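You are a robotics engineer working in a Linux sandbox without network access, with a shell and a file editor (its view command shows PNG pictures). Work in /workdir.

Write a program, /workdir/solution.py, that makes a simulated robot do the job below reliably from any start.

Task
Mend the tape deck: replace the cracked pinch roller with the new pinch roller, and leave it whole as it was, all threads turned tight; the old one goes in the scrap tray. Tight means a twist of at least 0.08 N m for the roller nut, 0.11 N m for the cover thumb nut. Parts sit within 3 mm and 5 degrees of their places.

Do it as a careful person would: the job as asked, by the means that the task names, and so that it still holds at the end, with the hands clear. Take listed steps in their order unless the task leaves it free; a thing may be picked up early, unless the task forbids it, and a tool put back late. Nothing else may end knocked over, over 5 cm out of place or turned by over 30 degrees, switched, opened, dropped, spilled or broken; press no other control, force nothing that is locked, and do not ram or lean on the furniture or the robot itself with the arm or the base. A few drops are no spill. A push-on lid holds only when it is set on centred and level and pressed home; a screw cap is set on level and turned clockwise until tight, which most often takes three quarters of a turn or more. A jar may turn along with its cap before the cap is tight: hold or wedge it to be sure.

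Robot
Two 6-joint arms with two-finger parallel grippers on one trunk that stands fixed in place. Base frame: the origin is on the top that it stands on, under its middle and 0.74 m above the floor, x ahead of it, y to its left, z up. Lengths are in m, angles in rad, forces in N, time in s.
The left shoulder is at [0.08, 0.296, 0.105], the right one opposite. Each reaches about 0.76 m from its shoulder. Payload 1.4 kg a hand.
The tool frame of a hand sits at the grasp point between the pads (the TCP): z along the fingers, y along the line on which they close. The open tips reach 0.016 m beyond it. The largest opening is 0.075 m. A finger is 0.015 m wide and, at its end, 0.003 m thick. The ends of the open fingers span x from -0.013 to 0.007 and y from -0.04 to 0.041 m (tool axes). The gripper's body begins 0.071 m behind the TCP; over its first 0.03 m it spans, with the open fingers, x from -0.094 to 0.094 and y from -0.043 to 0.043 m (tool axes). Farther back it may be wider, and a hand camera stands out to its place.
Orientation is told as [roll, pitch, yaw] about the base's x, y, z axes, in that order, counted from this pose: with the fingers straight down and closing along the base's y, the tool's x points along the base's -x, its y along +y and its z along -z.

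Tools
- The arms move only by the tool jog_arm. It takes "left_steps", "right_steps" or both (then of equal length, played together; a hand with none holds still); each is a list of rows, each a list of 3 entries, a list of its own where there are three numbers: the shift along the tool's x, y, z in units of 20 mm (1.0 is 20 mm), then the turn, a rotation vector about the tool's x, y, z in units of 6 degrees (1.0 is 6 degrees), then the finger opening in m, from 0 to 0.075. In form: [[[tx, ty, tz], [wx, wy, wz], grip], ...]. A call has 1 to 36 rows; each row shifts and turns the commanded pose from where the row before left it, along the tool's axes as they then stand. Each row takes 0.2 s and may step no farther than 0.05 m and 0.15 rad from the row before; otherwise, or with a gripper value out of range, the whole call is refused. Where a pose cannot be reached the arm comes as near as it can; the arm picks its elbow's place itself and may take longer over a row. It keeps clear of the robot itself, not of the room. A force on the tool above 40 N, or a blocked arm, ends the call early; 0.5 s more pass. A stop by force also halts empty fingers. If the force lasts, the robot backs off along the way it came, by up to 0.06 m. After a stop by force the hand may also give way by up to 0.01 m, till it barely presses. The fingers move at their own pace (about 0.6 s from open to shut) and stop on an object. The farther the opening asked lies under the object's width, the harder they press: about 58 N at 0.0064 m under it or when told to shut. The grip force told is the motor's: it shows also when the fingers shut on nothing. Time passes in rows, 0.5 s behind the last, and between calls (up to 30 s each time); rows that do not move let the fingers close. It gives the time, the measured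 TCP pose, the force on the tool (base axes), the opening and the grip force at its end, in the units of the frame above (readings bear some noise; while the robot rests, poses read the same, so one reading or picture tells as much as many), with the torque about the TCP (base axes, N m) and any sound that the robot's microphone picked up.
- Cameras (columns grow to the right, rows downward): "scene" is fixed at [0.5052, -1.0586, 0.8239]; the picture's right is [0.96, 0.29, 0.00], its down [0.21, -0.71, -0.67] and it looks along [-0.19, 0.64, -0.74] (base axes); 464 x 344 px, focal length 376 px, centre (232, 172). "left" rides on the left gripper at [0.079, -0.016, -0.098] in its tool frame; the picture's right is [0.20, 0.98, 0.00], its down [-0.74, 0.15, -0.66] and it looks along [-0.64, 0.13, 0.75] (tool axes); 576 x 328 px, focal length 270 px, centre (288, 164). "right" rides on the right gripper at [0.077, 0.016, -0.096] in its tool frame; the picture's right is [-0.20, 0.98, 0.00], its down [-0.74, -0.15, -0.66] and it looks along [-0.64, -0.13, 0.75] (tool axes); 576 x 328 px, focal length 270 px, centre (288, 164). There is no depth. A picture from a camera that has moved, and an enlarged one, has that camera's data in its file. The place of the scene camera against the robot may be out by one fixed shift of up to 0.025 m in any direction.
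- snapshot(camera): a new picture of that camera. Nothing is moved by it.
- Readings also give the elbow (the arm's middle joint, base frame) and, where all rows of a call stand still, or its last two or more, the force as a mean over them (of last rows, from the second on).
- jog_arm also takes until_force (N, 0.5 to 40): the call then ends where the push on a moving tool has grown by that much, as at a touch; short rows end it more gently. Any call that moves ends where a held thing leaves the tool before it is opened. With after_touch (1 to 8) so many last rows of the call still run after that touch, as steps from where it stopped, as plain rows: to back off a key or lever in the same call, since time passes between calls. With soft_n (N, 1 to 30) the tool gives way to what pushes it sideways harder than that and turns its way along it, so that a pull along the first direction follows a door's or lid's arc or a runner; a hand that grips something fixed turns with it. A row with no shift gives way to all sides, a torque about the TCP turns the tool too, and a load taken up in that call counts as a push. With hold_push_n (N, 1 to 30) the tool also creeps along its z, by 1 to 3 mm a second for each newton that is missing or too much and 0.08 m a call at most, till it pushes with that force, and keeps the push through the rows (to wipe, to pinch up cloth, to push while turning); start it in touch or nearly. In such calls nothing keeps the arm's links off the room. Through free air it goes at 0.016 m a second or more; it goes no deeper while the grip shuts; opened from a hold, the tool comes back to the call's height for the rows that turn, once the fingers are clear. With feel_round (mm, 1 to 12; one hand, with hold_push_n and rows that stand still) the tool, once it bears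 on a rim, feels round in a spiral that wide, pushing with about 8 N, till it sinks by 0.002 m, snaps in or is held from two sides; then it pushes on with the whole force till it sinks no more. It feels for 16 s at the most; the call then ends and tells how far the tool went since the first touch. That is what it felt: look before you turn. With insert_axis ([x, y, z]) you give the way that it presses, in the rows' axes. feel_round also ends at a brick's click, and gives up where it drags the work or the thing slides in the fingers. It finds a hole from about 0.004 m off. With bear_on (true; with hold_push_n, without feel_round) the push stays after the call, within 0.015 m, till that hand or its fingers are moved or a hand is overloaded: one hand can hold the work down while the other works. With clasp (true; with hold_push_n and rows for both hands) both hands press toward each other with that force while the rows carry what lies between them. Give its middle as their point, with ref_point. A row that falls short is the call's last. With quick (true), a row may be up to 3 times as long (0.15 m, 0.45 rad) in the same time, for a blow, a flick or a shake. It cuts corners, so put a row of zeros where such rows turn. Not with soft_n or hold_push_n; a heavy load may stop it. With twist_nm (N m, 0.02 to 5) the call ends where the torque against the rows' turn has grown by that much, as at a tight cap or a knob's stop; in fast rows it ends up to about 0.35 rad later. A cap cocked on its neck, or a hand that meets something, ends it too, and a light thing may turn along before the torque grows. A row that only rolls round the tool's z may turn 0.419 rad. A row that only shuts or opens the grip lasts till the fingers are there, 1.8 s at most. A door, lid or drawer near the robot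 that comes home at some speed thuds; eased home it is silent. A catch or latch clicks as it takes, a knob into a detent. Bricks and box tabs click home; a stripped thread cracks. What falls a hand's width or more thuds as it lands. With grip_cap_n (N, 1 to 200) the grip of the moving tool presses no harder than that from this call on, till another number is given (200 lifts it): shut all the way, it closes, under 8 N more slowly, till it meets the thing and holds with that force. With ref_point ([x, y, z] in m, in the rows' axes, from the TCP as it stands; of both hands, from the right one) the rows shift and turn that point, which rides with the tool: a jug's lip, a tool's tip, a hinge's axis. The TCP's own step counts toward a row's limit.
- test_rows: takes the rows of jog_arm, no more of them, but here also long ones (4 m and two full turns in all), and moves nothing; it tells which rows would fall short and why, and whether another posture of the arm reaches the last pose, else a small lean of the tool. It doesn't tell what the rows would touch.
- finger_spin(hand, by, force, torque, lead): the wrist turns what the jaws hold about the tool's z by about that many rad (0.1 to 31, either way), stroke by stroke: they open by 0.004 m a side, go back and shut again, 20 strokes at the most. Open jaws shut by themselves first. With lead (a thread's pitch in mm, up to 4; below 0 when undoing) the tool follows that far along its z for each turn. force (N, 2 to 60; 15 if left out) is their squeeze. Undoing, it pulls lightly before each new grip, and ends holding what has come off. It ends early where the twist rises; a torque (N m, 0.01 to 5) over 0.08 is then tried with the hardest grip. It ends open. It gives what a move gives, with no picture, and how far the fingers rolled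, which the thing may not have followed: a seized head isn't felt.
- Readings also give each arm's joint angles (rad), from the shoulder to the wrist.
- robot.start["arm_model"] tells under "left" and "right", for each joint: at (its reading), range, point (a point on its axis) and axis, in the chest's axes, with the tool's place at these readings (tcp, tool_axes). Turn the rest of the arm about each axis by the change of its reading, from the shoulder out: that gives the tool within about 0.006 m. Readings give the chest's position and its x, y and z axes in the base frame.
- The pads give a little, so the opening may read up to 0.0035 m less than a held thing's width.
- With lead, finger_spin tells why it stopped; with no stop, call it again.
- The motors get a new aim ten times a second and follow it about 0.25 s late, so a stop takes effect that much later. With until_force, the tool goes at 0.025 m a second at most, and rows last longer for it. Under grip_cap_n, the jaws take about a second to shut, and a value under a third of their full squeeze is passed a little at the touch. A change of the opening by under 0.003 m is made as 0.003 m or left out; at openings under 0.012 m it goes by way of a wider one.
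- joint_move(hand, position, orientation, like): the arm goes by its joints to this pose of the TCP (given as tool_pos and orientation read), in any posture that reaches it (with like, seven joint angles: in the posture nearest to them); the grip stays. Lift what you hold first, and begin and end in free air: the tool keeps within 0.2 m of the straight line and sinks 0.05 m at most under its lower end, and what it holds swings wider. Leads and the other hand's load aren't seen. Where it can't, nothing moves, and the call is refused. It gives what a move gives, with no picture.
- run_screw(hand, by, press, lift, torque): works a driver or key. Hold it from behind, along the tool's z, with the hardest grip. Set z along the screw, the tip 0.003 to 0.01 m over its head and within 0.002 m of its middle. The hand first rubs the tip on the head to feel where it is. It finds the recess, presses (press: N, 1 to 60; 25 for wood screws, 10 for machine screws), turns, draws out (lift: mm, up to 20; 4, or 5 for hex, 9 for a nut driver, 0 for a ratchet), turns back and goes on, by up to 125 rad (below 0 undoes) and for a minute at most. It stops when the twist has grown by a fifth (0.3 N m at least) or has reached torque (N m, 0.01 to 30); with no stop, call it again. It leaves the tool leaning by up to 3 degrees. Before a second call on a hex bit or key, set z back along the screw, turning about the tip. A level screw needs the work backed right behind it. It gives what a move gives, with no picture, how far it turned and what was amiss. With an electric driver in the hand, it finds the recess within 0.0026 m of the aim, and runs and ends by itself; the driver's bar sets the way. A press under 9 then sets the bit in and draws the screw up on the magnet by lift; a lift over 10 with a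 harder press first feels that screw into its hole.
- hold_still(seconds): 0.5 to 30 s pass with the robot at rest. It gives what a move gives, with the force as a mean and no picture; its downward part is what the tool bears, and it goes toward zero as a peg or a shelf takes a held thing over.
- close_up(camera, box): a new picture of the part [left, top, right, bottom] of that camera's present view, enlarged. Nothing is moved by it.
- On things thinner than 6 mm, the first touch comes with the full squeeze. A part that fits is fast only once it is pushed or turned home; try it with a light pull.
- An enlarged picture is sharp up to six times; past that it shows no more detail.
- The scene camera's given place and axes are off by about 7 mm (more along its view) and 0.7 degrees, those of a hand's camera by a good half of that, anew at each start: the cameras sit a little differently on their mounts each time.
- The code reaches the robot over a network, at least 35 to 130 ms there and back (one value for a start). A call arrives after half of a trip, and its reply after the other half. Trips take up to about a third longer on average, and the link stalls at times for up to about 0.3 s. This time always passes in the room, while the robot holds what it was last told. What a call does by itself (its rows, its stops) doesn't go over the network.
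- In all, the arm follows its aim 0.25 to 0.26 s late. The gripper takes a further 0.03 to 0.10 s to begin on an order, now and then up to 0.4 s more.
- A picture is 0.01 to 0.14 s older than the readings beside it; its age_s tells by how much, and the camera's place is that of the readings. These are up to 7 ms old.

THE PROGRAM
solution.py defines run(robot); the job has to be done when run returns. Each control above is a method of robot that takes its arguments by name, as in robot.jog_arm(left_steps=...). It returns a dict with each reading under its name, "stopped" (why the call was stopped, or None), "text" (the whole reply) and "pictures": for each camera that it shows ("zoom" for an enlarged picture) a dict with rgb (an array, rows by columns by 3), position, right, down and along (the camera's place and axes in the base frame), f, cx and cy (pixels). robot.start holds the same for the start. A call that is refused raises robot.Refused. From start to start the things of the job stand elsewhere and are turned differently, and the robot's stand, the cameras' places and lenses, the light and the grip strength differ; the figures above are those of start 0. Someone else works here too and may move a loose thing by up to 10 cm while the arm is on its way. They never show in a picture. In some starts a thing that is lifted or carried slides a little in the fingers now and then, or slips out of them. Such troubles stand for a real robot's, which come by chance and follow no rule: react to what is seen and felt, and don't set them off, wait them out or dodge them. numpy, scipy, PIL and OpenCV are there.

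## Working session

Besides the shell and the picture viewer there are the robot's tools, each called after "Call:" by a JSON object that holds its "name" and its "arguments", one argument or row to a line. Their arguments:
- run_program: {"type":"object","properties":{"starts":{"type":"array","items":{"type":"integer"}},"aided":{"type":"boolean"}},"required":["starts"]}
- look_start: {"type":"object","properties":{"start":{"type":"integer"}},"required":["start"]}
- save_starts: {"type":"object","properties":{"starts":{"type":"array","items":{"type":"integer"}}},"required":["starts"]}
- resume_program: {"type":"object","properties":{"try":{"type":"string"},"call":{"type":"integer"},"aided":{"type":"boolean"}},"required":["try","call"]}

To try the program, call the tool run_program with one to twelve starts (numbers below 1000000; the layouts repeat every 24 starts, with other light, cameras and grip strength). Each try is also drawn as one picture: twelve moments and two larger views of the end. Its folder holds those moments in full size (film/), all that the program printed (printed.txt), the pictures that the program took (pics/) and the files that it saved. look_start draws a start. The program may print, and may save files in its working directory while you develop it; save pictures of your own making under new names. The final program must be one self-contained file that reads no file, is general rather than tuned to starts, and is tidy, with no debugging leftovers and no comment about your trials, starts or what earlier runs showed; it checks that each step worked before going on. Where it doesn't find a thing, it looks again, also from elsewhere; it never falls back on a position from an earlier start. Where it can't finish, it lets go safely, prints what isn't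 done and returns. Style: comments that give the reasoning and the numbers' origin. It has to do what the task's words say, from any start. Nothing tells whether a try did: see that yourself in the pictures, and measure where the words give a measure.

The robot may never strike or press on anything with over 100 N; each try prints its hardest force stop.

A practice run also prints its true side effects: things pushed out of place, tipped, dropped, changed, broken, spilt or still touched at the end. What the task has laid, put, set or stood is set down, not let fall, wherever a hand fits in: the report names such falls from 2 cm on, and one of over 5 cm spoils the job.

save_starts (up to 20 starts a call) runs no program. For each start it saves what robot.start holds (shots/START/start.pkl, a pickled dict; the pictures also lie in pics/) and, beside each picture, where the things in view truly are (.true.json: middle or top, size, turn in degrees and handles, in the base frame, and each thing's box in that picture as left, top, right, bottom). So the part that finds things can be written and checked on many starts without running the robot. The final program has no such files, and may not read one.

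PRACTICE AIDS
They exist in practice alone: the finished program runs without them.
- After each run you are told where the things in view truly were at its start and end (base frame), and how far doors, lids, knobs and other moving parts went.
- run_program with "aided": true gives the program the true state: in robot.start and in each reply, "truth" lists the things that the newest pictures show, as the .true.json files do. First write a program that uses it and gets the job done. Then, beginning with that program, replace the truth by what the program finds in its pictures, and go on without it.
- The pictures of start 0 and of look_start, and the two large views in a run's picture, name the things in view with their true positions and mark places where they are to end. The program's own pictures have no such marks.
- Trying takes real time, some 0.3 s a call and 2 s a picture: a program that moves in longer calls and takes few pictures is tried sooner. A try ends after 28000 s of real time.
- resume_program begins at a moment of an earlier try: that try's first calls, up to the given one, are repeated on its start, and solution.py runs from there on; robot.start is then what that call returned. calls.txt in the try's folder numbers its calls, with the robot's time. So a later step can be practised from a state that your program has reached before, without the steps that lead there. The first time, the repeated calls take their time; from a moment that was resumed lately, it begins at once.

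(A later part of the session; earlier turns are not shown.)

```bash
cd /workdir && cat src/60_job.py
```

```text
# ---------------------------------------------------------------- handling things

class Hand:
    """Finds, takes, carries and puts the parts."""
    TRAVEL = 0.155      # the TCP's height at which fingers and a held ring pass over the studs
    CEILING = 0.19      # higher up, the wrist is at its end and the hand leans
    # Places over the deck, with the wrist's roll in degrees, from which its edges show well.
    STATIONS = ((-0.07, 0, -50), (-0.07, 0, 50), (0.07, 0, 60), (0.07, 0, -50), (0, 0.09, -30))
    # Places over the deck and beside it from which the camera covers all that the arm can reach.
    LOOKOUTS = np.array([(-260, 70), (-240, 120), (-150, 60), (-70, 10), (-60, 110), (60, -10), (60, 110),
                         (150, 50), (130, -80), (0, -110)]) * MM

    def __init__(self, robot, cover, rings):
        self.robot, self.cover = robot, cover
        self.arm = Arm(robot)
        self.eyes = Eyes(robot, self.arm, cover, rings)
        self.carried = None
        self.tray = None
        self.shunned = []       # poses that the hand did not get to

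    # ------------------------------------------------------------ getting about

    def move(self, *poses, slack=0.0, **options):
        """A move that has to arrive, and to keep what it carries. Near its own body or a joint's
        end the robot may cut it short; it is then taken up again, slowly."""
        arm = self.arm
        played = arm.move(*poses, **options)
        for _ in range(2):
            if not played and not arm.reading['stopped']:
                played = arm.move(poses[-1], pace=6 * MM)
        self.check_hold()
        miss = np.linalg.norm((arm.pose() - poses[-1])[:3, 3])
        if miss > 6 * MM: show(arm, 'MISS', poses[-1])  # DEV
        # In free air the soft arm ends up to 11 mm off, and more when it is stretched out.
        if arm.reading['stopped'] or miss > max(slack, 11 * MM, 0.035 * arm.reach()):
            self.give_way(poses[-1])

    def give_way(self, target):
        """Stops pressing on what is in the way, rises a little, and shuns the target from now on."""
        arm = self.arm
        self.shunned.append(target)
        arm.goal = arm.joints.copy()
        arm.move(raised(arm.pose(), np.clip(self.CEILING - arm.pose()[2, 3], 0, 0.015)), pace=5 * MM)
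        raise Blocked('the hand is blocked')

    def check_hold(self):
        thing = self.carried
        if thing is not None and self.arm.opening < thing.span - 4 * MM:
            self.let_go()
            raise Lost(f'the {thing.name} is lost')

    def route(self, target):
        """Up, round the shoulder in an arc, so as to keep clear of the arm's own foot, and down."""
        arm = self.arm
        here, shoulder = arm.pose(arm.goal), arm.shoulder()
        height = max(self.TRAVEL, here[2, 3], target[2, 3])
        if np.linalg.norm(difference(target, here) / np.repeat([15 * MM, 10 * DEG], 3) * [1, 1, 0, 1, 1, 1]) < 1:
            height = max(here[2, 3], target[2, 3])
        ends = np.array([(np.linalg.norm((pose[:3, 3] - shoulder)[:2]), arm.easy_yaw(pose[:3, 3]),
                          wrapped(yaw_of(pose) - arm.easy_yaw(pose[:3, 3]))) for pose in (here, target)])
        count = int(np.max(np.abs(ends[1] - ends[0])[1:] / [25 * DEG, 100 * DEG])) + 1
        arc = [upright((*(shoulder[:2] + radius * np.array([np.cos(angle), np.sin(angle)])), height), angle + roll)
               for radius, angle, roll in np.linspace(*ends, count + 1)[1:-1]]
        return [raised(here, height - here[2, 3]), *arc, raised(target, height - target[2, 3]), target]

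    def travel(self, target, opening=None):
        """The fingers take a new opening only when they are up, clear of everything."""
        arm = self.arm
        up, *across, target = self.route(target)
        if up[2, 3] > arm.pose(arm.goal)[2, 3] + 3 * MM:
            self.move(up, pace=0.015)
        arm.regain()
        arm.grip = opening or arm.grip
        # The long cover's ends would dip in a fast swing.
        self.move(*across, **({'pace': 0.015, 'spin': 0.13} if self.carried is self.cover else {}))
        arm.recentre()
        if target[2, 3] < across[-1][2, 3] - 1 * MM:
            self.move(target, pace=0.012)

    def visit(self, target, opening=None):
        """Travels to a pose that can be done without; tells whether it got there."""
        try:
            self.travel(target, opening)
        except Blocked:
            return False
        return True

    def station(self, x, y, roll, height=TRAVEL):
        point = np.array([x, y, height])
        return upright(point, self.arm.easy_yaw(point) + roll * DEG)

    def choose(self, poses, thing, floor, approach):
        """Of tool poses at a thing, the one with most room, up to 10 mm, from all that stands about
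        and from the robot itself; approach(pose) is where the hand comes from."""
        arm = self.arm
        foot = [drum(0, 0, 50, 0, 52), drum(0, 0, 36, 0, 100), drum(0, 0, 20, 0, 400)]      # the trunk
        foot += [corners + [*arm.kinematics.points[0][:2], 0]
                 for corners in (drum(0, 0, 42, 0, 70), drum(0, 0, 58, 70, 140))]           # the shoulder
        around = [*OBSTACLES, *self.eyes.solids(but=thing), *(apply(inverse(arm.deck), corners) for corners in foot)]
        around = [Solid(corners) for corners in around if corners[:, 2].max() > floor + 3 * MM]
        hand = [Solid(corners) for corners in hand_bodies(thing.opening)]

        def cost(pose):
            """Leaning and rolling count against a pose, and so does having been blocked near it."""
            roll = wrapped(yaw_of(pose) - arm.easy_yaw(pose[:3, 3]))
            blocked = sum(np.linalg.norm(difference(pose, other) / np.repeat([0.05, 25 * DEG], 3)) < 1
                          for other in self.shunned)
            return ((0.15 * lean_of(pose) + 0.005 * abs(roll)) / DEG + 10 * blocked) * MM

        def room(pose, least):
            """The slower checks are left out once the room is known to be under the least."""
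            gap = min(part.gap(at, solid) for at in (pose, approach(pose)) for part in hand for solid in around)
            if gap < least or not arm.reaches(pose):
                return -1
            return min(gap, arm.leeway([*self.route(approach(pose)), pose]) + 2 * MM)

        best, merit = None, -1
        for pose in sorted(poses, key=cost):
            least = max(merit + cost(pose), -1 * MM)
            if least < 10 * MM and (found := room(pose, least)) > least:
                best, merit = pose, found - cost(pose)
        if best is None:
            raise Cramped(f'the hand has no room at the {thing.name}')
        log('chose room %.0f lean %.0f roll %.0f' % ((merit + cost(best)) / MM, lean_of(best) / DEG, wrapped(yaw_of(best) - arm.easy_yaw(best[:3, 3])) / DEG))  # DEV
        return best

    def yaws_at(self, point):
        return self.arm.easy_yaw(point) + np.arange(-110, 111, 10) * DEG

    # ------------------------------------------------------------ finding

    def find_deck(self):
        """Till the wrist's offsets are known, the hand stays 10 mm higher than it travels later."""
        arm, eyes, height = self.arm, self.eyes, self.TRAVEL + 0.01
        arm.grip = WIDE
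        arm.move(raised(arm.pose(), height - arm.pose()[2, 3]))
        for _ in range(3):
            scene, middle = eyes.snapshot('scene'), np.r_[arm.kinematics.points[0][:2] + [0.2, 0], 0.071]
            top = TopView(scene, inverse(scene.camera), middle, 0.7, 5 * MM)
            score, pose = top.find(DECK_PLAN, np.arange(0, 360, 4) * DEG)
            if score > 0.4:
                arm.deck = raised(pose, -pose[2, 3])
                # Over something dark a fingertip does not show; it is then looked at from elsewhere.
                poses = [self.station(*station, height) for station in ((0, 0, 0), *self.STATIONS)]
                if (any(self.visit(pose) and eyes.fit_fingers() for pose in poses)
                        and self.visit(poses[0]) and eyes.catch_deck(700)):
                    return
            # The arm may be hiding the deck: swing it aside and look again.
            arm.follow(np.linspace(arm.goal, [-1.2, *arm.goal[1:]], 15))
        raise Failure('the tape deck was not found')

    def calibrate(self):
        """Pictures from poses that differ in place and roll tell the joints' offsets."""
        seen = sum(self.visit(self.station(*station)) and self.eyes.catch_deck(30) for station in self.STATIONS)
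        log('offsets', self.arm.offsets / DEG)  # DEV
        if seen < 3:
            raise Failure('the deck is not seen well enough to work on it')

    def survey(self, near):
        """Takes pictures from one lookout after another, first those that face a point.
        Gives the middle of what each shows."""
        arm, views = self.arm, []
        for point in np.c_[self.LOOKOUTS, np.full(len(self.LOOKOUTS), self.TRAVEL)]:
            for yaw in arm.easy_yaw(point) + np.array([-40, 15, 70]) * DEG:
                views.append((point[:2] + 0.04 * np.array([np.cos(yaw), np.sin(yaw)]), upright(point, yaw)))
        for middle, pose in sorted(views, key=lambda view: np.linalg.norm(view[0] - near[:2])):
            opening = None if self.carried else 0.004       # shut fingers hide least
            if arm.leeway(self.route(pose)) > 0 and self.visit(pose, opening):
                self.eyes.look()
                yield middle

    def hunt(self, thing):
        """Looks for a thing on all that it may stand on. What has been seen before may have fallen:
        back on its pin, or over."""
        eyes, fallen = self.eyes, thing.place is not None
        log('HUNT', thing.name)  # DEV
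        # What has not been seen yet is sought on the arm's own side of the deck first.
        near, thing.askew = thing.place[:3, 3].copy() if fallen else np.array([-0.3, 0.08, 0]), False
        if fallen and self.visit(upright((*thing.home[:2], self.TRAVEL), 90 * DEG), WIDE):
            eyes.look()
            gauged = eyes.gauge(thing, thing.pin_heights())
            if eyes.examine(thing, [level((*thing.home[:2], height)) for height in thing.pin_heights()]) or gauged:
                return
        for middle in self.survey(near):
            finds = eyes.search_floors(thing, middle)
            for score, pose in finds:
                if score > 0.5:
                    # By its top alone, one ring may pass for another that stands farther off.
                    sure = eyes.measure(thing, pose, least_share=0.75 if fallen else 0.55)
                    if fallen and eyes.examine(thing, [pose]) or sure:
                        return
            if thing is self.cover:
                spots = [[eyes.nearer(finds[0][1], height) for height in (0, 0.012, 0.024, 0.036)]]
            else:
                spots = [[spot] for spot in eyes.suspects(thing, middle)] if fallen else []
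            if any(eyes.examine(thing, some) for some in spots):
                return
        raise Failure(f'the {thing.name} was not found')

    def find_tray(self):
        """The far side of the deck from the arm is searched first."""
        for middle in self.survey(np.array([0.3, 0.05]) if self.tray is None else self.tray[:2, 3]):
            score, pose = self.eyes.search_tray(middle, 0.3)
            if score > 1.2:
                self.tray = pose
                return
        raise Failure('the scrap tray was not found')

    def sight(self, thing, reach=0.012):
        """Finds a thing near its place in the latest picture. If it is half hidden, the grip will tell."""
        if thing.askew:
            self.eyes.measure(thing, thing.place)
            return
        score, pose = self.eyes.search(thing, thing.place[:3, 3], reach)
        # On a shiny nut the search may take the foot for the top, so the known place is tried too.
        if not (score > 0.25 and self.eyes.measure(thing, pose, thing.place) or self.eyes.screened(thing)):
            raise Lost(f'the {thing.name} is lost')

    # ------------------------------------------------------------ taking

    def grasp(self, thing, yaw, lean=0.0):
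        """The tool's pose for gripping. Leant about its closing line, the pads stay upright. They pinch
        10 mm beyond the TCP, and reach 7 mm below the thing's middle, but not down to its floor."""
        tool, middle = leaning(yaw, lean), apply(thing.place, thing.middle)
        bottom = max(thing.corners()[:, 2].min() + 1.8 * MM, middle[2] - 7 * MM)
        lowest = apply(tool, np.vstack([FINGER_OUTER, FINGER_INNER]) * MM)[:, 2].min()
        return frame((*(middle - apply(tool, (0, 0, 0.01)))[:2], bottom - lowest), tool[:3, :3])

    def short_of(self, thing, grasp, room=0.018):
        """The hand drawn back from a grasp past the thing's top; 18 mm past it, the fingers do not hide it."""
        return backed(grasp, min(np.ptp(thing.corners()[:, 2]), thing.width) + room)

    def choose_grip(self, thing):
        """The yaw and the lean for gripping a thing."""
        thing.grip_across(thing.width)
        if thing is self.cover:
            ahead, _, up = apply(level((0, 0, 0), -heading(thing.place)), thing.place[:3, 2])
            return heading(thing.place), np.arctan2(ahead, up) * thing.askew
        if not thing.on_pin():
            return self.find_room(thing)
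        # Below the roller nut, the capstan and the heads leave room for the fingers on one line only.
        return self.arm.easy_yaw(thing.home) if isinstance(thing, Nut) else 90 * DEG, 0.0

    def find_room(self, ring):
        """The same for a loose ring: across its rim or, on edge, by its faces. Where room is short, the
        fingers open less. To be stood up, a ring that lies over on the cover is taken from its top's side."""
        middle, axis = apply(ring.place, ring.middle), ring.place[:2, 2]
        yaws = self.yaws_at(middle)
        share = np.abs(axis[1] * np.cos(yaws) - axis[0] * np.sin(yaws))     # of its axis along the closing line
        rim, faces = yaws[share < np.sin(12 * DEG)], yaws[share > np.cos(15 * DEG)]
        leans = np.array([0, 15, -15, 30, -30, -40]) * DEG
        sets = [(span, gap, list(product(some, leans)))
                for gap in (15 * MM, 7 * MM) for span, some in ((ring.width, rim), (ring.height, faces))]
        if tilt_of(ring.place) > 45 * DEG and np.linalg.norm(middle - self.cover.top()) < 0.03:
            sets.insert(0, (ring.width, 15 * MM, [way for way in product(rim, (40 * DEG, -40 * DEG))
                                                  if not ring.BOSS or leaning(*way)[:2, 2] @ axis < 0.3]))
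        for span, gap, ways in sets:
            ring.grip_across(span, gap)
            poses = [self.grasp(ring, *way) for way in ways]
            with suppress(Cramped):
                best = self.choose(poses, ring, ring.corners()[:, 2].min(), lambda pose: self.short_of(ring, pose))
                return next(way for way, pose in zip(ways, poses) if pose is best)
        raise Cramped(f'the hand has no room at the {ring.name}')
< truncated lines 266-340 >
...thing.name} sticks on its pin')

    # ------------------------------------------------------------ putting

    def let_go(self):
        thing = self.carried
        pose = self.eyes.pose_of(thing)
        thing.place = pose if thing.askew else level(pose[:3, 3], heading(pose))
        thing.held, self.carried = None, None

    def release(self):
        opening = self.carried.opening
        self.let_go()
        self.arm.set_grip(opening)

    def lowered(self, pose, floor):
        """The pose at the height where the carried thing or a finger touches the floor."""
        corners = np.vstack([apply(self.carried.held, self.carried.solid), *hand_solids(self.arm.opening)[1:]])
        return raised(pose, floor - apply(pose, corners)[:, 2].min())

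    def stand_up(self):
        """Lays a ring that was taken askew on the cover, where the hand has room to lean 45 degrees. So it
        goes from its top onto its edge, and from there onto its foot; the last 12 degrees it tips by itself."""
        ring, stand = self.carried, self.cover.top()
        slant = np.arctan2(-ring.held[0, 2], -ring.held[2, 2])
        if not ring.BOSS:
            slant = wrapped(2 * slant) / 2
        aim = np.sign(slant) * 90 * DEG * np.ceil((abs(slant) - 57 * DEG) / (90 * DEG))
        lean = np.clip(aim - slant, -45 * DEG, 45 * DEG) * (ring.span == ring.width)
        # The hand leans farthest with its wrist to the left of the arm. Where it need not lean now,
        # the ring's top is turned that way for the next grip.
        pointer = (0, 0, -1) if abs(lean) > 20 * DEG else ring.held[:3, 2]
        left = level((0, 0, 0), self.arm.easy_yaw(stand) + 105 * DEG)[:3, 0]
        ways = sorted((leaning(yaw, lean) for yaw in self.yaws_at(stand)), key=lambda way: -apply(way, pointer) @ left)
        poses = [self.lowered(frame(stand - apply(way @ ring.held, ring.middle)) @ way, stand[2]) for way in ways]
        pose = self.choose(list(filter(self.arm.reaches, poses))[:3], ring, stand[2], lambda pose: raised(pose, 0.02))
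        self.travel(raised(pose, 0.012))
        self.eyes.look()
        self.move(raised(pose, -4 * MM), slack=0.02, pace=3 * MM)
        show(self.arm, 'laid', pose, 'slant %.0f lean %.0f' % (slant / DEG, lean / DEG))  # DEV
        self.release()
        self.move(raised(pose, 0.035), pace=8 * MM)
        self.travel(upright(stand + [0, 0, 0.06], yaw_of(pose)), WIDE)
        self.eyes.look()
        if not self.eyes.examine(ring, [level(stand)]):
            raise Lost(f'the {ring.name} is lost')

    def set_down(self):
        """Stands the carried thing on its berth."""
        thing = self.carried
        if thing.askew and thing is not self.cover:
            return self.stand_up()
        point, yaw, thing.askew = thing.berth, thing.berth_yaw, False
        if yaw is None:
            ways = [self.holding_at(point, yaw) for yaw in self.yaws_at(point)]
            yaw = heading(self.choose(ways, thing, point[2], lambda pose: raised(pose, 0.03)) @ thing.held)
        self.travel(self.holding_at(point + [0, 0, 0.012], yaw))
        self.eyes.look(refit=True)
        self.eyes.measure_held(thing)
        # 3 mm past the surface presses with about 2 N.
        self.move(self.holding_at(point - [0, 0, 3 * MM], yaw), slack=0.03, pace=3 * MM)
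        show(self.arm, 'down', None, (self.eyes.pose_of(thing)[:3, 3] - point) / MM)  # DEV
        self.release()
        thing.place[2, 3] = point[2]
        self.eyes.look()
        self.sight(thing)

    def line_up(self, target):
        """Looks and trims in turn till a picture shows the carried thing at the target."""
        thing = self.carried
        for _ in range(5):
            self.eyes.look()
            self.eyes.measure_held(thing)
            error = difference(target, self.eyes.pose_of(thing))
            log('  lined', error[:3] / MM, (error[3:] / DEG).round(1))  # DEV
            if np.linalg.norm(error[:2]) < 0.55 * MM and abs(error[2]) < 1.2 * MM and abs(error[5]) < thing.yaw_within:
                return
            self.arm.trim(target, thing.held, 0.35 * MM, 0.7 * thing.yaw_within)
            self.check_hold()

    def put_on(self, yaw):
        """Lowers the carried thing over its pin. The tip's chamfer catches a miss of 1.2 mm;
        where the thing lands on the tip all the same, it is lifted and tried round about."""
        arm, thing = self.arm, self.carried
        self.travel(self.holding_at((*thing.home[:2], thing.clear + 2 * MM), yaw))
        self.eyes.look(refit=True)
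        self.eyes.measure_held(thing)
        ring = [1.2 * MM * np.array([np.cos(angle), np.sin(angle)]) for angle in np.arange(6) * 140 * DEG]
        for miss in [0, 0, *ring]:
            over = np.r_[thing.home[:2] + miss, thing.tip + 2 * MM]
            self.move(self.holding_at(over, yaw), pace=4 * MM)
            # The shoulder alone moves the hand on an arc, which strays on the way down to the tip.
            stray = (arm.pose(arm.sinking(2.5 * MM)) @ thing.held - arm.pose() @ thing.held)[:3, 3] * [1, 1, 0]
            self.line_up(level(over - stray, yaw))
            depth = self.eyes.pose_of(thing)[2, 3] - thing.tip + 5 * MM
            arm.follow(np.linspace(arm.joints, arm.sinking(depth), 6)[1:])
            self.check_hold()
            show(arm, 'sunk', None, (self.eyes.pose_of(thing)[:3, 3] - (*thing.home[:2], thing.tip)) / MM)  # DEV
            if self.eyes.pose_of(thing)[2, 3] < thing.tip - 1.3 * MM:
                if any(self.slide(thing.rest - push * MM) < thing.rest + 1 * MM for push in (2, 4, 7)):
                    self.release()
                    self.eyes.look()
                    if not self.eyes.gauge(thing, [thing.rest]):
                        raise Lost(f'the {thing.name} is lost')
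                    return
            self.slide(thing.tip + 5 * MM)
        raise Blocked(f'the {thing.name} does not go on')

    def put_in_tray(self):
        """So far out the hand has to lean; rolled aside, it reaches farthest."""
        arm, eyes, thing = self.arm, self.eyes, self.carried
        for _ in range(4):
            point = self.tray[:3, 3] - 0.01 * level((0, 0, 0), arm.easy_yaw(self.tray[:3, 3]))[:3, 0]
            ways = [self.lowered(arm.reached(upright(point + [0, 0, 0.025], yaw)), TRAY_FLOOR)
                    for yaw in self.yaws_at(point)]
            pose = self.choose(ways, thing, 0, lambda pose: raised(pose, 0.05))
            self.travel(raised(pose, 0.05))
            eyes.picture = eyes.snapshot()
            score, tray = eyes.search_tray(self.tray[:3, 3], 0.06)
            if score < 0.7:
                self.find_tray()
                continue
            moved, self.tray = np.linalg.norm(tray[:2, 3] - self.tray[:2, 3]), tray
            if moved < 0.015:
                self.move(raised(pose, -5 * MM), slack=0.025, pace=6 * MM)
                show(arm, 'in tray', pose)  # DEV
                self.release()
                thing.place[2, 3] = TRAY_FLOOR
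                self.move(raised(pose, 0.04), pace=0.012)
                eyes.picture = eyes.snapshot()
                return self.sight(thing, 0.04)
        raise Failure('the scrap tray does not stay in its place')

    def in_tray(self, thing):
        x, y, z = apply(inverse(self.tray), thing.place[:3, 3])
        return abs(x) < 0.055 and abs(y) < 0.04 and z < 0.012

    def shift(self, thing, put, arrived):
        """Takes a thing and puts it. If it has been moved or slips, it is sought and taken again.
        What was taken at a slant, or twice did not get there, is set down for a better grip."""
        lost, setbacks, trouble = thing.place is None, 0, f'the {thing.name} does not stay in its place'
        for _ in range(16):
            try:
                if lost:
                    self.hunt(thing)
                    lost = False
                if self.carried is None:
                    if arrived():
                        return
                    self.take(thing)
                    setbacks = 0
                if thing is self.cover or not thing.askew:
                    self.draw_off()
                if setbacks % 3 == 2 or thing.askew or lean_of(inverse(thing.held)) > 8 * DEG:
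                    self.set_down()
                else:
                    put()
            except Lost as error:
                log('LOST', __import__('traceback').format_exc()[-420:])  # DEV
                lost, setbacks, trouble = self.carried is None, setbacks + 1, error
        raise Failure(trouble)

    def retire(self):
        """Leaves what the hand still holds on its pin or its berth, and lifts the hand clear."""
        thing = self.carried
        if thing is not None:
            point = self.eyes.pose_of(thing)[:3, 3]
            if np.linalg.norm(point[:2] - thing.home[:2]) > 3 * MM or point[2] > thing.tip - 2 * MM:
                with suppress(Failure):
                    self.set_down()
        if self.carried is not None:
            self.release()
        here = self.arm.pose()
        self.arm.move(raised(here, max(self.CEILING - here[2, 3], 0)))

    # ------------------------------------------------------------ threads

    def stroke(self, nut, angle, spin=0.25, **options):
        """Turns the gripped nut about its stud, following the thread. Gives the turns that it made."""
        arm, axis = self.arm, frame(nut.home)
        start = arm.pose()
        poses = [raised(axis @ level((0, 0, 0), turned) @ inverse(axis) @ start, nut.pitch * turned / (2 * np.pi))
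                 for turned in ramp(angle, spin)]
        arm.move(*poses, pace=1, spin=1, **options)
        self.check_grip(nut)
        return (self.roll(nut, arm.pose()) - self.roll(nut, start)) / (2 * np.pi)

    def roll(self, nut, pose):
        """The hand's yaw at a stud, counted without a jump over the wrist's range."""
        middle = self.arm.easy_yaw(nut.home)
        return middle + wrapped(yaw_of(pose) - middle)

    def regrip(self, nut, yaw):
        """Opens and swings back to the yaw over the nut: in a fast swing the hand strays by 10 mm."""
        arm = self.arm
        arm.set_grip(nut.opening)
        arm.regain()
        now, lift, target = self.roll(nut, arm.pose()), nut.height + 2 * MM, self.grasp(nut, yaw)
        over = [raised(self.grasp(nut, now + turned), lift) for turned in (0, 0, *ramp(yaw - now, 0.42), yaw - now)]
        self.move(*over, *(raised(target, lift * share) for share in (0.5, 0.1, -0.1)), pace=1, spin=1)
        show(arm, 'back', target)  # DEV
        arm.recentre()
        self.settle(target, 1.5 * MM, 10 * DEG)

    def comes_up(self):
        """A light pull: a nut in its thread rises by under 1 mm, a free one goes with the hand."""
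        arm = self.arm
        start, joints = arm.pose(), arm.joints
        arm.follow(np.linspace(joints, arm.sinking(-7 * MM), 5)[1:])
        rise = arm.pose()[2, 3] - start[2, 3]
        show(arm, 'pull %.1f' % (rise / MM), start)  # DEV
        if rise < 1.8 * MM:
            arm.follow(joints[None])
        return rise >= 1.8 * MM

    def unscrew(self, nut):
        """Ends with the free nut in the fingers."""
        arm = self.arm
        self.reach_for(nut)
        yaw = arm.easy_yaw(nut.home)
        nut.place[:2, 3] = nut.home[:2]
        low, high = arm.roll_range(self.grasp(nut, 0)[:3, 3])
        turns = max((nut.place[2, 3] - nut.home[2]) / nut.pitch, 0)
        stops = 0
        for strokes in range(24):
            self.close_on(nut, 55 if strokes < 2 else 25)       # a tight nut would slip in a light grip
            if turns > nut.TURNS - 0.5:
                held = inverse(arm.pose()) @ level(nut.place[:3, 3], yaw)
                if self.comes_up():
                    nut.held, self.carried = held, nut
                    return
            # Near the top, a nut that turns hard is a free one jammed on its stud. The wrist's own
            # friction may read as such a twist, so the limit is widened after each stop.
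            limit = {'twist_nm': 0.15 + 0.06 * stops} if turns > nut.TURNS - 1.3 else {}
            turns += self.stroke(nut, high - yaw, **limit)
            stops += arm.reading['stopped'] is not None
            nut.place[2, 3] = min(nut.home[2] + nut.pitch * turns, nut.rest)
            show(arm, 'turned %.2f' % turns, self.grasp(nut, high))  # DEV
            yaw = low
            self.regrip(nut, yaw)
        raise Failure(f'the {nut.name} does not come off')

    def screw_on(self, nut):
        """Runs a nut that rests on its stud down, with a light press and a grip that slips before a
        thread takes harm, and tightens it. Tells whether it did, or else jammed or spun on top."""
        arm = self.arm
        low, high = arm.roll_range(self.grasp(nut, 0)[:3, 3])
        turns, stops = 0.0, 0
        self.regrip(nut, high)
        while turns < nut.TURNS + 3 and stops < 5:
            twist = 0.12 + 0.05 * min(stops, 2)
            self.close_on(nut, 160 * twist)         # the pads slip at 0.009 N m for each newton
            turned = -self.stroke(nut, low - high, 0.15 if turns < 1 or stops else 0.25, press=2.5, twist_nm=twist)
            stopped = arm.reading['stopped'] is not None
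            turns, stops = turns + turned, stops + stopped
            nut.place = level((*nut.home[:2], max(nut.place[2, 3] - nut.pitch * turned, nut.home[2])))
            show(arm, 'turned %.2f' % turns, self.grasp(nut, yaw_of(arm.pose())))  # DEV
            self.regrip(nut, high)
            self.eyes.look()
            seen = self.eyes.gauge(nut, [nut.place[2, 3]])
            nut.place[:2, 3] = nut.home[:2]
            log(truth(self.robot, nut.name[-9:]))  # DEV
            # The camera tells the height to 1.5 mm only: it is the twist that proves the seat.
            due = stopped and (turns > nut.TURNS - 0.3 or stops > 2) or turns > nut.TURNS + 1.2
            if due and nut.place[2, 3] < nut.home[2] + 2.5 * MM:
                if self.tighten(nut, low):
                    return True
                self.regrip(nut, high)
            elif seen and turns > 4 and nut.place[2, 3] > nut.rest - 1 * MM:
                break
        return False

    def tighten(self, nut, low):
        """The seat gives like a spring, by 0.012 N m a degree: the nut is turned on in small steps, down to
        the yaw low, till two readings pass its twist by nearly twice the 0.07 N m that they may err by."""
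        arm, twists, enough = self.arm, [0], nut.twist + 0.13
        self.regrip(nut, arm.easy_yaw(nut.home) + 50 * DEG)
        self.close_on(nut, 45)
        while min(twists[-2:]) < enough and self.roll(nut, arm.pose()) > low + 15 * DEG and len(twists) < 30:
            self.stroke(nut, -6 * DEG)
            twists.append(arm.reading['right_moment'][2])
            show(arm, 'wrench %.2f' % twists[-1], None, truth(self.robot, nut.name[-9:]))  # DEV
        arm.set_grip(nut.opening)
        return min(twists[-2:]) >= enough
```

```bash
cd /workdir && cat dev/e22.py dev/build.sh dev/final.sh; ls runs | tail -30; for d in runs/033*; do echo $d; grep -E "caught|missed|offsets" $d/trace.txt | head -30; done 2>/dev/null | head -120
```

```text
def main(robot):
    job=fresh(robot)
    try: dosteps(job,0,2)
    finally: job.hand.retire()
#!/bin/bash
cd /workdir; cat src/[0-6]*.py dev/harness.py "$@" > solution.py; python3 -m py_compile solution.py && echo built
#!/bin/bash
cd /workdir; cat src/[0-6]*.py | grep -v '# DEV$' > solution.py; python3 -m py_compile solution.py && echo final built
031_start106
031_start107
031_start96
031_start97
031_start98
031_start99
032_start108
032_start109
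032_start110
032_start111
032_start113
032_start114
032_start115
032_start116
032_start117
032_start118
032_start119
032_start140
033_start111
033_start200
033_start201
033_start202
033_start203
033_start204
033_start205
033_start206
033_start207
033_start209
033_start210
033_start211
runs/033_start111
[7 7s]   caught 0 0.90 159 [ -3.4 -12.8   1.1]
[10 10s]   missed 0 0.91 74 [-0.1 -2.7  0.4]
[10 10s]   missed 1 0.49 42 [  5.2   9.2 -12.7]
[10 10s]   missed 2 0.91 74 [-0.1 -2.7  0.4]
[10 10s]   missed 3 0.91 74 [-0.2 -2.5  0.6]
[12 14s]   caught 0 0.94 222 [-0.8 -2.4 -1. ]
[14 17s]   caught 0 0.97 189 [-0.5 -0.2 -0.2]
[16 20s]   missed 0 0.99 79 [ 0.4 -1.7  0.7]
[16 20s]   missed 1 0.99 79 [ 0.4 -1.7  0.7]
[16 20s]   missed 2 0.64 42 [  2.9 -22.6  -2.5]
[16 20s]   missed 3 0.99 79 [ 0.4 -1.7  0.7]
[18 24s]   missed 0 0.74 103 [ 2.7 -2.2 -4.3]
[18 24s]   missed 1 0.60 93 [-2.9  6.5 18.8]
[18 24s]   missed 2 0.57 81 [  8.  -11.4   8.4]
[18 24s]   missed 3 0.74 103 [ 2.7 -2.2 -4.4]
[18 24s] offsets [ 0.  -0.1 -0.   0.7 -1.6  0.4]
runs/033_start200
[7 8s]   missed 0 0.42 60 [ -0.6 -10.6  -7.3]
[7 8s]   missed 1 0.46 75 [ 6.1 15.6  9.5]
[7 8s]   missed 2 0.52 67 [ 14.1 -28.2 -13.5]
[7 8s]   missed 3 0.30 42 [-11.   -8.6 -12.8]
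[7 8s]   caught 15 0.92 153 [ 3.8 24.3  1.1]
[10 12s]   missed 0 0.93 64 [-0.1 -0.9  1.9]
[10 12s]   missed 1 0.93 64 [-0.  -1.   1.9]
[10 12s]   missed 2 0.39 40 [ -9.8 -20.1  29.6]
[10 12s]   missed 3 0.51 23 [8.4 1.  0.4]
[12 16s]   caught 0 0.96 212 [-0.7 -2.2 -1.8]
[14 18s]   caught 0 0.99 144 [-0.6  0.9 -0.4]
[16 22s]   missed 0 0.93 68 [ 0.2 -1.8  1. ]
[16 22s]   missed 1 0.61 46 [-1.7 16.6 -2.4]
[16 22s]   missed 2 0.62 40 [  3.  -20.1   4.3]
[16 22s]   missed 3 0.93 68 [ 0.2 -1.8  1. ]
[18 25s]   caught 0 0.99 113 [ 1.7 -1.2  0. ]
[18 25s] offsets [-0.  -0.3 -0.1 -0.1 -2.8  0.2]
runs/033_start201
[7 7s]   caught 0 0.98 109 [-9.7 16.8  0.4]
[10 10s]   missed 0 0.99 74 [-1.1  1.5 -1.9]
[10 10s]   missed 1 0.99 74 [-1.1  1.5 -1.9]
[10 10s]   missed 2 0.43 40 [ 16.8 -17.1   0. ]
[10 10s]   missed 3 0.99 74 [-1.1  1.5 -1.9]
[12 14s]   caught 0 0.94 193 [ 1.4 -4.5 -3.1]
[15 18s]   caught 0 1.00 171 [-1.5  0.2 -0.2]
[17 21s]   missed 0 1.00 76 [-0.2 -1.8  1.2]
[17 21s]   missed 1 1.00 76 [-0.1 -1.8  1.3]
[17 21s]   missed 2 0.65 43 [  4.3 -23.6  -0.2]
[17 21s]   missed 3 1.00 76 [-0.2 -1.8  1.2]
[19 24s]   caught 0 0.96 131 [ 1.9 -1.1  1.3]
[19 24s] offsets [-0.  -0.4  0.   5.4 -0.7  2.8]
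runs/033_start202
[7 8s]   missed 0 0.75 124 [-5.5  0.7  0.5]
[7 8s]   caught 1 0.86 143 [-5.4  0.6  0.5]
[10 11s]   missed 0 0.97 76 [ 2.4 -3.6  0.5]
[10 11s]   missed 1 0.97 76 [ 2.4 -3.7  0.5]
[10 11s]   missed 2 0.48 60 [ -9.4 -18.4  17.6]
[10 11s]   missed 3 0.52 24 [ 7.2  5.4 -5.8]
[12 15s]   caught 0 0.92 208 [-0.8 -3.1  0.9]
[14 18s]   caught 0 0.94 166 [-0.3  0.5 -0.6]
[16 21s]   missed 0 0.92 70 [-0.1 -1.7  0.7]
[16 21s]   missed 1 0.92 70 [-0.1 -1.7  0.7]
[16 21s]   missed 2 0.55 37 [  4.5 -24.1  -1. ]
[16 21s]   missed 3 0.92 70 [-0.1 -1.7  0.7]
[18 24s]   caught 0 0.89 123 [ 0.9 -0.9  1. ]
[18 24s] offsets [ 0.  -0.3 -0.1 -1.   0.7  2.9]
runs/033_start203
[7 7s]   caught 0 0.89 139 [17.8 -5.9  0.7]
[10 10s]   missed 0 0.99 87 [-0.9 -3.7 -2.7]
[10 10s]   missed 1 0.60 53 [ -0.8   9.8 -12.5]
[10 10s]   missed 2 0.30 39 [ -4.7 -16.7  14.8]
[10 10s]   missed 3 0.99 87 [-0.9 -3.7 -2.7]
[12 14s]   caught 0 0.96 227 [ 3.7 -5.5 -2.1]
[14 17s]   caught 0 0.97 188 [-1.3  0.8  0.9]
[16 20s]   missed 0 0.96 79 [-0.5 -2.6  0.4]
[16 20s]   missed 1 0.96 79 [-0.4 -2.6  0.4]
[16 20s]   missed 2 0.64 42 [  4.7 -25.5  -4.9]
[16 20s]   missed 3 0.96 79 [-0.5 -2.6  0.3]
[18 24s]   caught 0 0.99 140 [ 1.2 -1.5  1. ]
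[18 24s] offsets [ 0.  -0.   0.1  4.8  0.7 -1.1]
runs/033_start204
[7 6s]   missed 0 0.46 72 [  5.2   3.  -24.7]
[7 6s]   missed 1 0.55 109 [-17.6  11.4   9.5]
[7 6s]   missed 2 0.49 79 [ 14.2 -18.4 -18.3]
[7 6s]   missed 3 0.24 43 [-25.    3.2  17.8]
[7 6s]   caught 12 0.88 178 [-14.1  16.8   0.9]
[10 10s]   caught 0 0.95 102 [ 0.7 -2.2  1.8]
[13 15s]   caught 0 0.94 236 [-0.   1.8 -1.6]
[15 18s]   caught 0 0.99 184 [-0.9  0.8  0.3]
[17 21s]   missed 0 0.88 80 [ 0.3 -1.5  1.2]
[17 21s]   missed 1 0.60 52 [ 0.5 17.7 -4.1]
[17 21s]   missed 2 0.59 47 [  4.5 -21.9   3.5]
[17 21s]   missed 3 0.88 80 [ 0.3 -1.5  1.2]
[19 24s]   caught 0 0.91 126 [ 1.1 -0.9  0.9]
[19 24s] offsets [ 0.  -0.  -0.1 -5.6 -0.8  0.2]
runs/033_start205
[7 8s]   missed 0 0.52 99 [-15.6   1.5  -9.7]
[7 8s]   missed 1 0.50 89 [ 8.9  2.7 -8.3]
[7 8s]   missed 2 0.23 41 [ -5.5 -16.8   6.2]
[7 8s]   missed 3 0.49 89 [ 0.1 -7.6 -1.3]
[7 8s]   caught 8 0.96 213 [-33.3   1.3   0.7]
[10 11s]   caught 0 0.98 118 [-1.2 -0.1  1.8]
[13 15s]   caught 0 0.95 272 [ 0.5 -0.3 -0.9]
[15 18s]   caught 0 0.97 218 [-0.7  2.9 -0.2]
[17 21s]   caught 0 0.95 91 [-0.5 -2.2  0.6]
[19 23s]   caught 0 0.99 150 [ 1.3  0.1 -0.5]
[19 23s] offsets [ 0.   0.1 -0.1 -1.8 -1.6 -1.2]
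runs/033_start206
[7 7s]   caught 0 0.95 145 [-19.2  -0.1   0.9]
[10 10s]   missed 0 0.93 79 [-2.2 -1.4  1.8]
[10 10s]   missed 1 0.55 47 [  1.8   6.3 -13. ]
[10 10s]   missed 2 0.41 53 [-11.7 -21.4  25.6]
[10 10s]   missed 3 0.93 79 [-2.2 -1.4  1.8]
[12 14s]   caught 0 0.96 208 [-0.6  3.7 -0. ]
[14 17s]   caught 0 0.92 140 [ 0.6 -4.  -1.2]
[16 20s]   missed 0 0.93 77 [ 0.3 -2.   0.8]
[16 20s]   missed 1 0.60 49 [-1.8 17.2 -2.9]
[16 20s]   missed 2 0.48 42 [  8.4 -27.5  -4.3]
[16 20s]   missed 3 0.93 77 [ 0.3 -2.   0.8]
[18 23s]   missed 0 0.73 93 [ 2.6 -2.9 -3.9]
[18 23s]   caught 1 0.95 127 [ 0.3 -1.4  0.6]
[18 23s] offsets [ 0.  -0.1 -0.1 -2.2 -0.5 -3.7]
```

```bash
cd /workdir && cat src/65_steps.py; cat tmp/t43.py tmp/t44.py tmp/t45.py
```

```text
# ---------------------------------------------------------------- the job

class Job:
    """The steps of the leaflet. What comes off is parked on the deck, where its height is known."""

    def __init__(self, robot):
        self.cover = Cover()
        self.left_nut = Nut('left thumb nut', (11.0, 2.7), 13, (*STUDS[0], 110), 123, (-66, 64), 0.8, 0.11)
        self.right_nut = Nut('right thumb nut', (11.0, 2.7), 13, (*STUDS[1], 110), 123, (66, 64), 0.8, 0.11)
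        self.roller_nut = Nut('roller nut', (11.5, 3.3), 11.3, (*SPINDLE, 93.7), 102, (118, -14), 1.0, 0.08)
        self.spacer = Ring('spacer', (10.5, 3.4), 6.8, (*SPINDLE, 86.6), 102, (120, 72))
        self.old_roller = Ring('cracked roller', (16, 8.1), 13, (*SPINDLE, 73.5), 102, (-125, -10))
        self.new_roller = Ring('new roller', (16, 8.1, 3.3), 13, (*SPINDLE, 73.5), 102, (-125, -10))
        self.new_roller.place = None
        self.hand = Hand(robot, self.cover, [self.left_nut, self.right_nut, self.roller_nut, self.spacer,
                                             self.old_roller, self.new_roller])

    def park(self, part):
        self.hand.shift(part, self.hand.set_down,
                        lambda: np.linalg.norm(part.place[:3, 3] - part.berth) < 0.015 and not part.askew)

    def scrap(self, part):
        self.hand.find_tray()
        self.hand.shift(part, self.hand.put_in_tray, lambda: self.hand.in_tray(part))

    def mount(self, part, yaw):
        self.hand.shift(part, lambda: self.hand.put_on(yaw),
                        lambda: part.on_pin() and part.place[2, 3] < part.rest + 2.5 * MM)

    def fasten(self, nut):
        """A nut that does not run down is taken off, looked at and started anew."""
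        hand = self.hand
        for _ in range(4):
            self.mount(nut, hand.arm.easy_yaw(nut.home) + 30 * DEG)
            with suppress(Lost):
                if hand.screw_on(nut):
                    return
                self.park(nut)
            hand.hunt(nut)
        raise Failure(f'the {nut.name} does not run down its thread')

    def steps(self):
        return [('find the deck', self.hand.find_deck),
                ('measure the arm against the deck', self.hand.calibrate),
                ('take off the left thumb nut', lambda: self.park(self.left_nut)),
                ('take off the right thumb nut', lambda: self.park(self.right_nut)),
                ('take off the cover', lambda: self.park(self.cover)),
                ('take off the roller nut', lambda: self.park(self.roller_nut)),
                ('take off the spacer', lambda: self.park(self.spacer)),
                ('put the cracked roller in the scrap tray', lambda: self.scrap(self.old_roller)),
                ('put on the new roller', lambda: self.mount(self.new_roller, 90 * DEG)),
                ('put on the spacer', lambda: self.mount(self.spacer, 90 * DEG)),
                ('screw on the roller nut', lambda: self.fasten(self.roller_nut)),
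                ('put on the cover', lambda: self.mount(self.cover, 0)),
                ('screw on the left thumb nut', lambda: self.fasten(self.left_nut)),
                ('screw on the right thumb nut', lambda: self.fasten(self.right_nut))]


def run(robot):
    job = Job(robot)
    steps = job.steps()
    try:
        while steps:
            steps[0][1]()
            del steps[0]
        print('The pinch roller is replaced, and all three nuts are tight.')
    except (Failure, robot.Refused) as trouble:
        print(f'Stopped: {trouble}. Not done:', '; '.join(name for name, _ in steps))
    with suppress(robot.Refused):
        job.hand.retire()
"""t43.py run out starts... : per start, the program's own pictures: new roller on, spacer/nut, last roller nut, last left nut, last right nut"""
import sys,glob,json,cv2,numpy as np
T={'spindle':(.310,-.397,.10),'left':(.249,-.331,.122),'right':(.348,-.430,.122)}
rows=[]
for st in sys.argv[3:]:
    hits={k:[] for k in T}
    for f in sorted(glob.glob(f'runs/{sys.argv[1]}_start{st}/pics/*_zoom.json'),key=lambda f:int(f.split('/')[-1].split('_')[0])):
        d=json.load(open(f));d=d.get('camera',d) if isinstance(d.get('camera'),dict) else d
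        im=cv2.imread(f[:-4]+'png');h,w=im.shape[:2]
        ray=np.array(d['along'])+np.array(d['right'])*(w/2-d['cx'])/d['f']+np.array(d['down'])*(h/2-d['cy'])/d['f'];ray/=np.linalg.norm(ray)
        m={k:np.linalg.norm(np.cross(np.array(p)-d['position'],ray)) for k,p in T.items()}
        k=min(m,key=m.get)
        if m[k]<.03 and np.linalg.norm(np.array(T[k])-d['position'])<.2: hits[k].append((int(f.split('/')[-1].split('_')[0]),f[:-4]+'png'))
    lastleft=hits['left'][-1][0];firstleft=[a for a,_ in hits['left'] if a>lastleft*.6][0]
    sp=[x for x in hits['spindle'] if x[0]<firstleft]
    picks=[sp[-1],hits['left'][-1],hits['right'][-1]]
    ims=[]
    for n,f in picks:
        im=cv2.resize((255*(cv2.imread(f)/255)**.7).astype(np.uint8),(300,171),interpolation=cv2.INTER_AREA);cv2.putText(im,f'{st}:{n}',(4,15),0,.5,(0,255,0),1);ims.append(im)
    rows.append(np.hstack(ims))
while len(rows)%2: rows.append(0*rows[0])
cv2.imwrite(sys.argv[2],np.vstack([np.hstack(rows[i:i+2]) for i in range(0,len(rows),2)]))
"""t44.py run starts... : where the close-ups point, in order (S spindle, L/R studs, . elsewhere)"""
import sys,glob,json,numpy as np,itertools
T={'S':(.310,-.397,.10),'L':(.249,-.331,.122),'R':(.348,-.430,.122)}
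for st in sys.argv[2:]:
    seq=[]
    for f in sorted(glob.glob(f'runs/{sys.argv[1]}_start{st}/pics/*_zoom.json'),key=lambda f:int(f.split('/')[-1].split('_')[0])):
        d=json.load(open(f))
        ray=np.array(d['along'])+np.array(d['right'])*(288-d['cx'])/d['f']+np.array(d['down'])*(164-d['cy'])/d['f'];ray/=np.linalg.norm(ray)
        m={k:np.linalg.norm(np.cross(np.array(p)-d['position'],ray)) for k,p in T.items()}
        k=min(m,key=m.get);seq.append((k if m[k]<.03 else '.',int(f.split('/')[-1].split('_')[0])))
    print(st,' '.join(f'{k}{len(g)}@{g[0][1]}' for k,g in ((k,list(g)) for k,g in itertools.groupby(seq,lambda x:x[0]))))
"""t45.py run start a b out [kind] : the program's pictures a..b"""
import sys,glob,cv2,numpy as np
num=lambda f:int(f.split('/')[-1].split('_')[0])
kind=sys.argv[6] if len(sys.argv)>6 else ''
fs=[f for f in sorted(glob.glob(f'runs/{sys.argv[1]}_start{sys.argv[2]}/pics/*{kind}.png'),key=num) if int(sys.argv[3])<=num(f)<=int(sys.argv[4])]
ims=[]
for f in fs[:36]:
    im=cv2.resize((255*(cv2.imread(f)/255)**.7).astype(np.uint8),(300,171),interpolation=cv2.INTER_AREA);cv2.putText(im,f.split('/')[-1][:-4],(4,15),0,.5,(0,255,0),1);ims.append(im)
while len(ims)%6: ims.append(0*ims[0])
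cv2.imwrite(sys.argv[5],np.vstack([np.hstack(ims[i:i+6]) for i in range(0,len(ims),6)]));print(len(fs))
```

```bash
cd /workdir && python3 tmp/t43.py 032 tmp/a.png 108 109 110 113 114 115 116 117 118 119 140; python3 tmp/t44.py 032 108 109 110 113 114 115 116 117 118 119 140; ls runs/033_start111/pics
```

```text
108 .1@5 L1@26 .2@115 R1@124 .2@200 S1@228 R2@295 S2@305 .2@319 S2@332 .4@352 S7@375 .2@421 S3@434 .2@454 S14@466 .2@585 L12@595 .2@691 R13@703
109 S1@5 L1@27 .2@108 R1@117 .2@189 S1@214 .2@281 S2@291 .2@307 S2@323 .4@343 S4@367 .2@386 S4@398 .2@420 S13@432 .1@570 L14@576 .2@681 R14@692
110 R1@5 L1@27 .2@111 R1@120 .2@187 S1@213 .1@285 R1@289 S2@294 .2@307 S2@320 .4@337 S4@362 .2@383 S6@397 R2@434 S12@446 .2@557 L14@568 .2@671 R15@681
113 .1@5 L1@25 .2@109 R1@118 .2@184 S1@212 .2@280 S2@289 .2@303 S2@315 .4@333 S4@356 .2@376 S3@389 .2@406 S12@419 .2@535 L12@546 .2@642 R14@652
114 S1@5 L1@27 .2@106 R1@115 .2@184 S1@212 .2@280 S2@289 .2@304 S2@316 .4@333 S4@357 .2@379 S5@390 .2@418 S15@430 .2@562 L13@572 .2@668 R48@681 .4@993 R13@1016
115 R1@5 L1@25 .2@102 R1@111 .2@182 S1@210 .2@275 S2@284 .2@300 S2@313 .3@330 S2@375 .8@381 S4@431 .2@458 S4@472 R2@497 S14@510 .2@635 L13@646 .2@743 R13@755
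116 .1@5 L1@24 .2@109 R1@118 .2@185 S1@213 .2@276 S2@285 .2@302 S2@314 .2@334 L2@350 .4@363 S4@389 .2@411 S4@425 .2@448 S13@466 .2@594 L14@605 .2@710 R13@728
117 S1@5 L1@26 .1@109 L1@113 R1@118 .2@185 S1@212 .2@277 S2@286 .2@301 S2@313 .4@332 S4@353 .2@373 S4@384 .2@404 S13@417 .1@536 L13@541 .2@633 R14@644
118 .1@5 L1@25 .2@107 R1@115 .2@183 S1@209 .1@273 R1@277 S2@282 .2@296 S2@308 .4@327 S4@351 .2@372 S4@385 R2@409 S13@421 .2@533 L13@544 .2@647 R13@659
119 .1@5 L1@25 .2@101 R1@109 .2@179 S1@206 .2@272 S2@281 .2@296 S2@308 .4@327 S3@349 .2@367 S4@379 .2@399 S13@410 .2@527 L13@538 .2@636 R12@650
140 .1@5 L1@25 .2@106 R1@115 .2@187 S1@213 .2@278 S2@287 .2@303 S2@315 .8@332 S5@393 .2@418 S4@431 .2@457 S12@468 .2@588 L13@600 .2@703 R18@714
000_left.json
000_left.png
000_right.json
000_right.png
000_scene.json
000_scene.png
002_scene.json
002_scene.png
004_right.json
004_right.png
005_zoom.json
005_zoom.png
008_right.json
008_right.png
011_right.json
011_right.png
014_right.json
014_right.png
016_right.json
016_right.png
019_right.json
019_right.png
021_right.json
021_right.png
```

View /workdir/tmp/a.png

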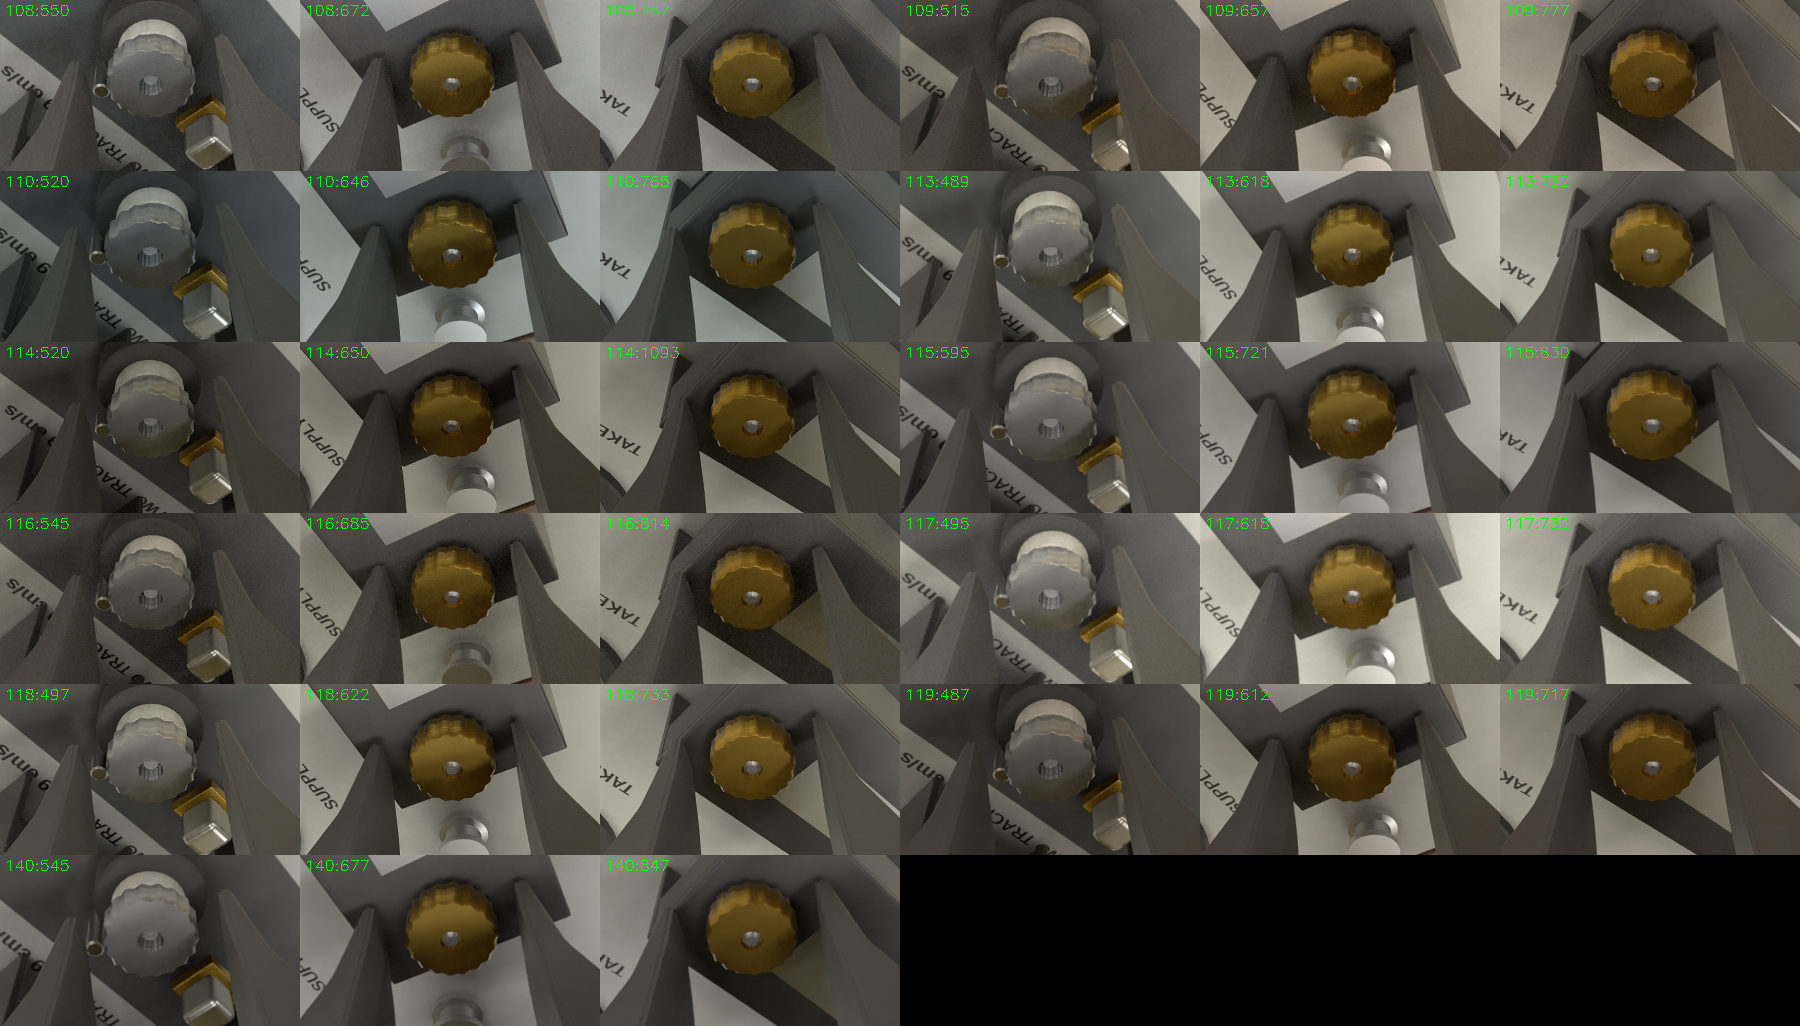

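```bash
cd /workdir && python3 tmp/t45.py 032 114 675 900 tmp/a.png zoom; python3 tmp/t45.py 032 114 901 1100 tmp/b.png zoom; python3 tmp/t45.py 032 140 425 560 tmp/c.png zoom
```

```text
35
31
19
```

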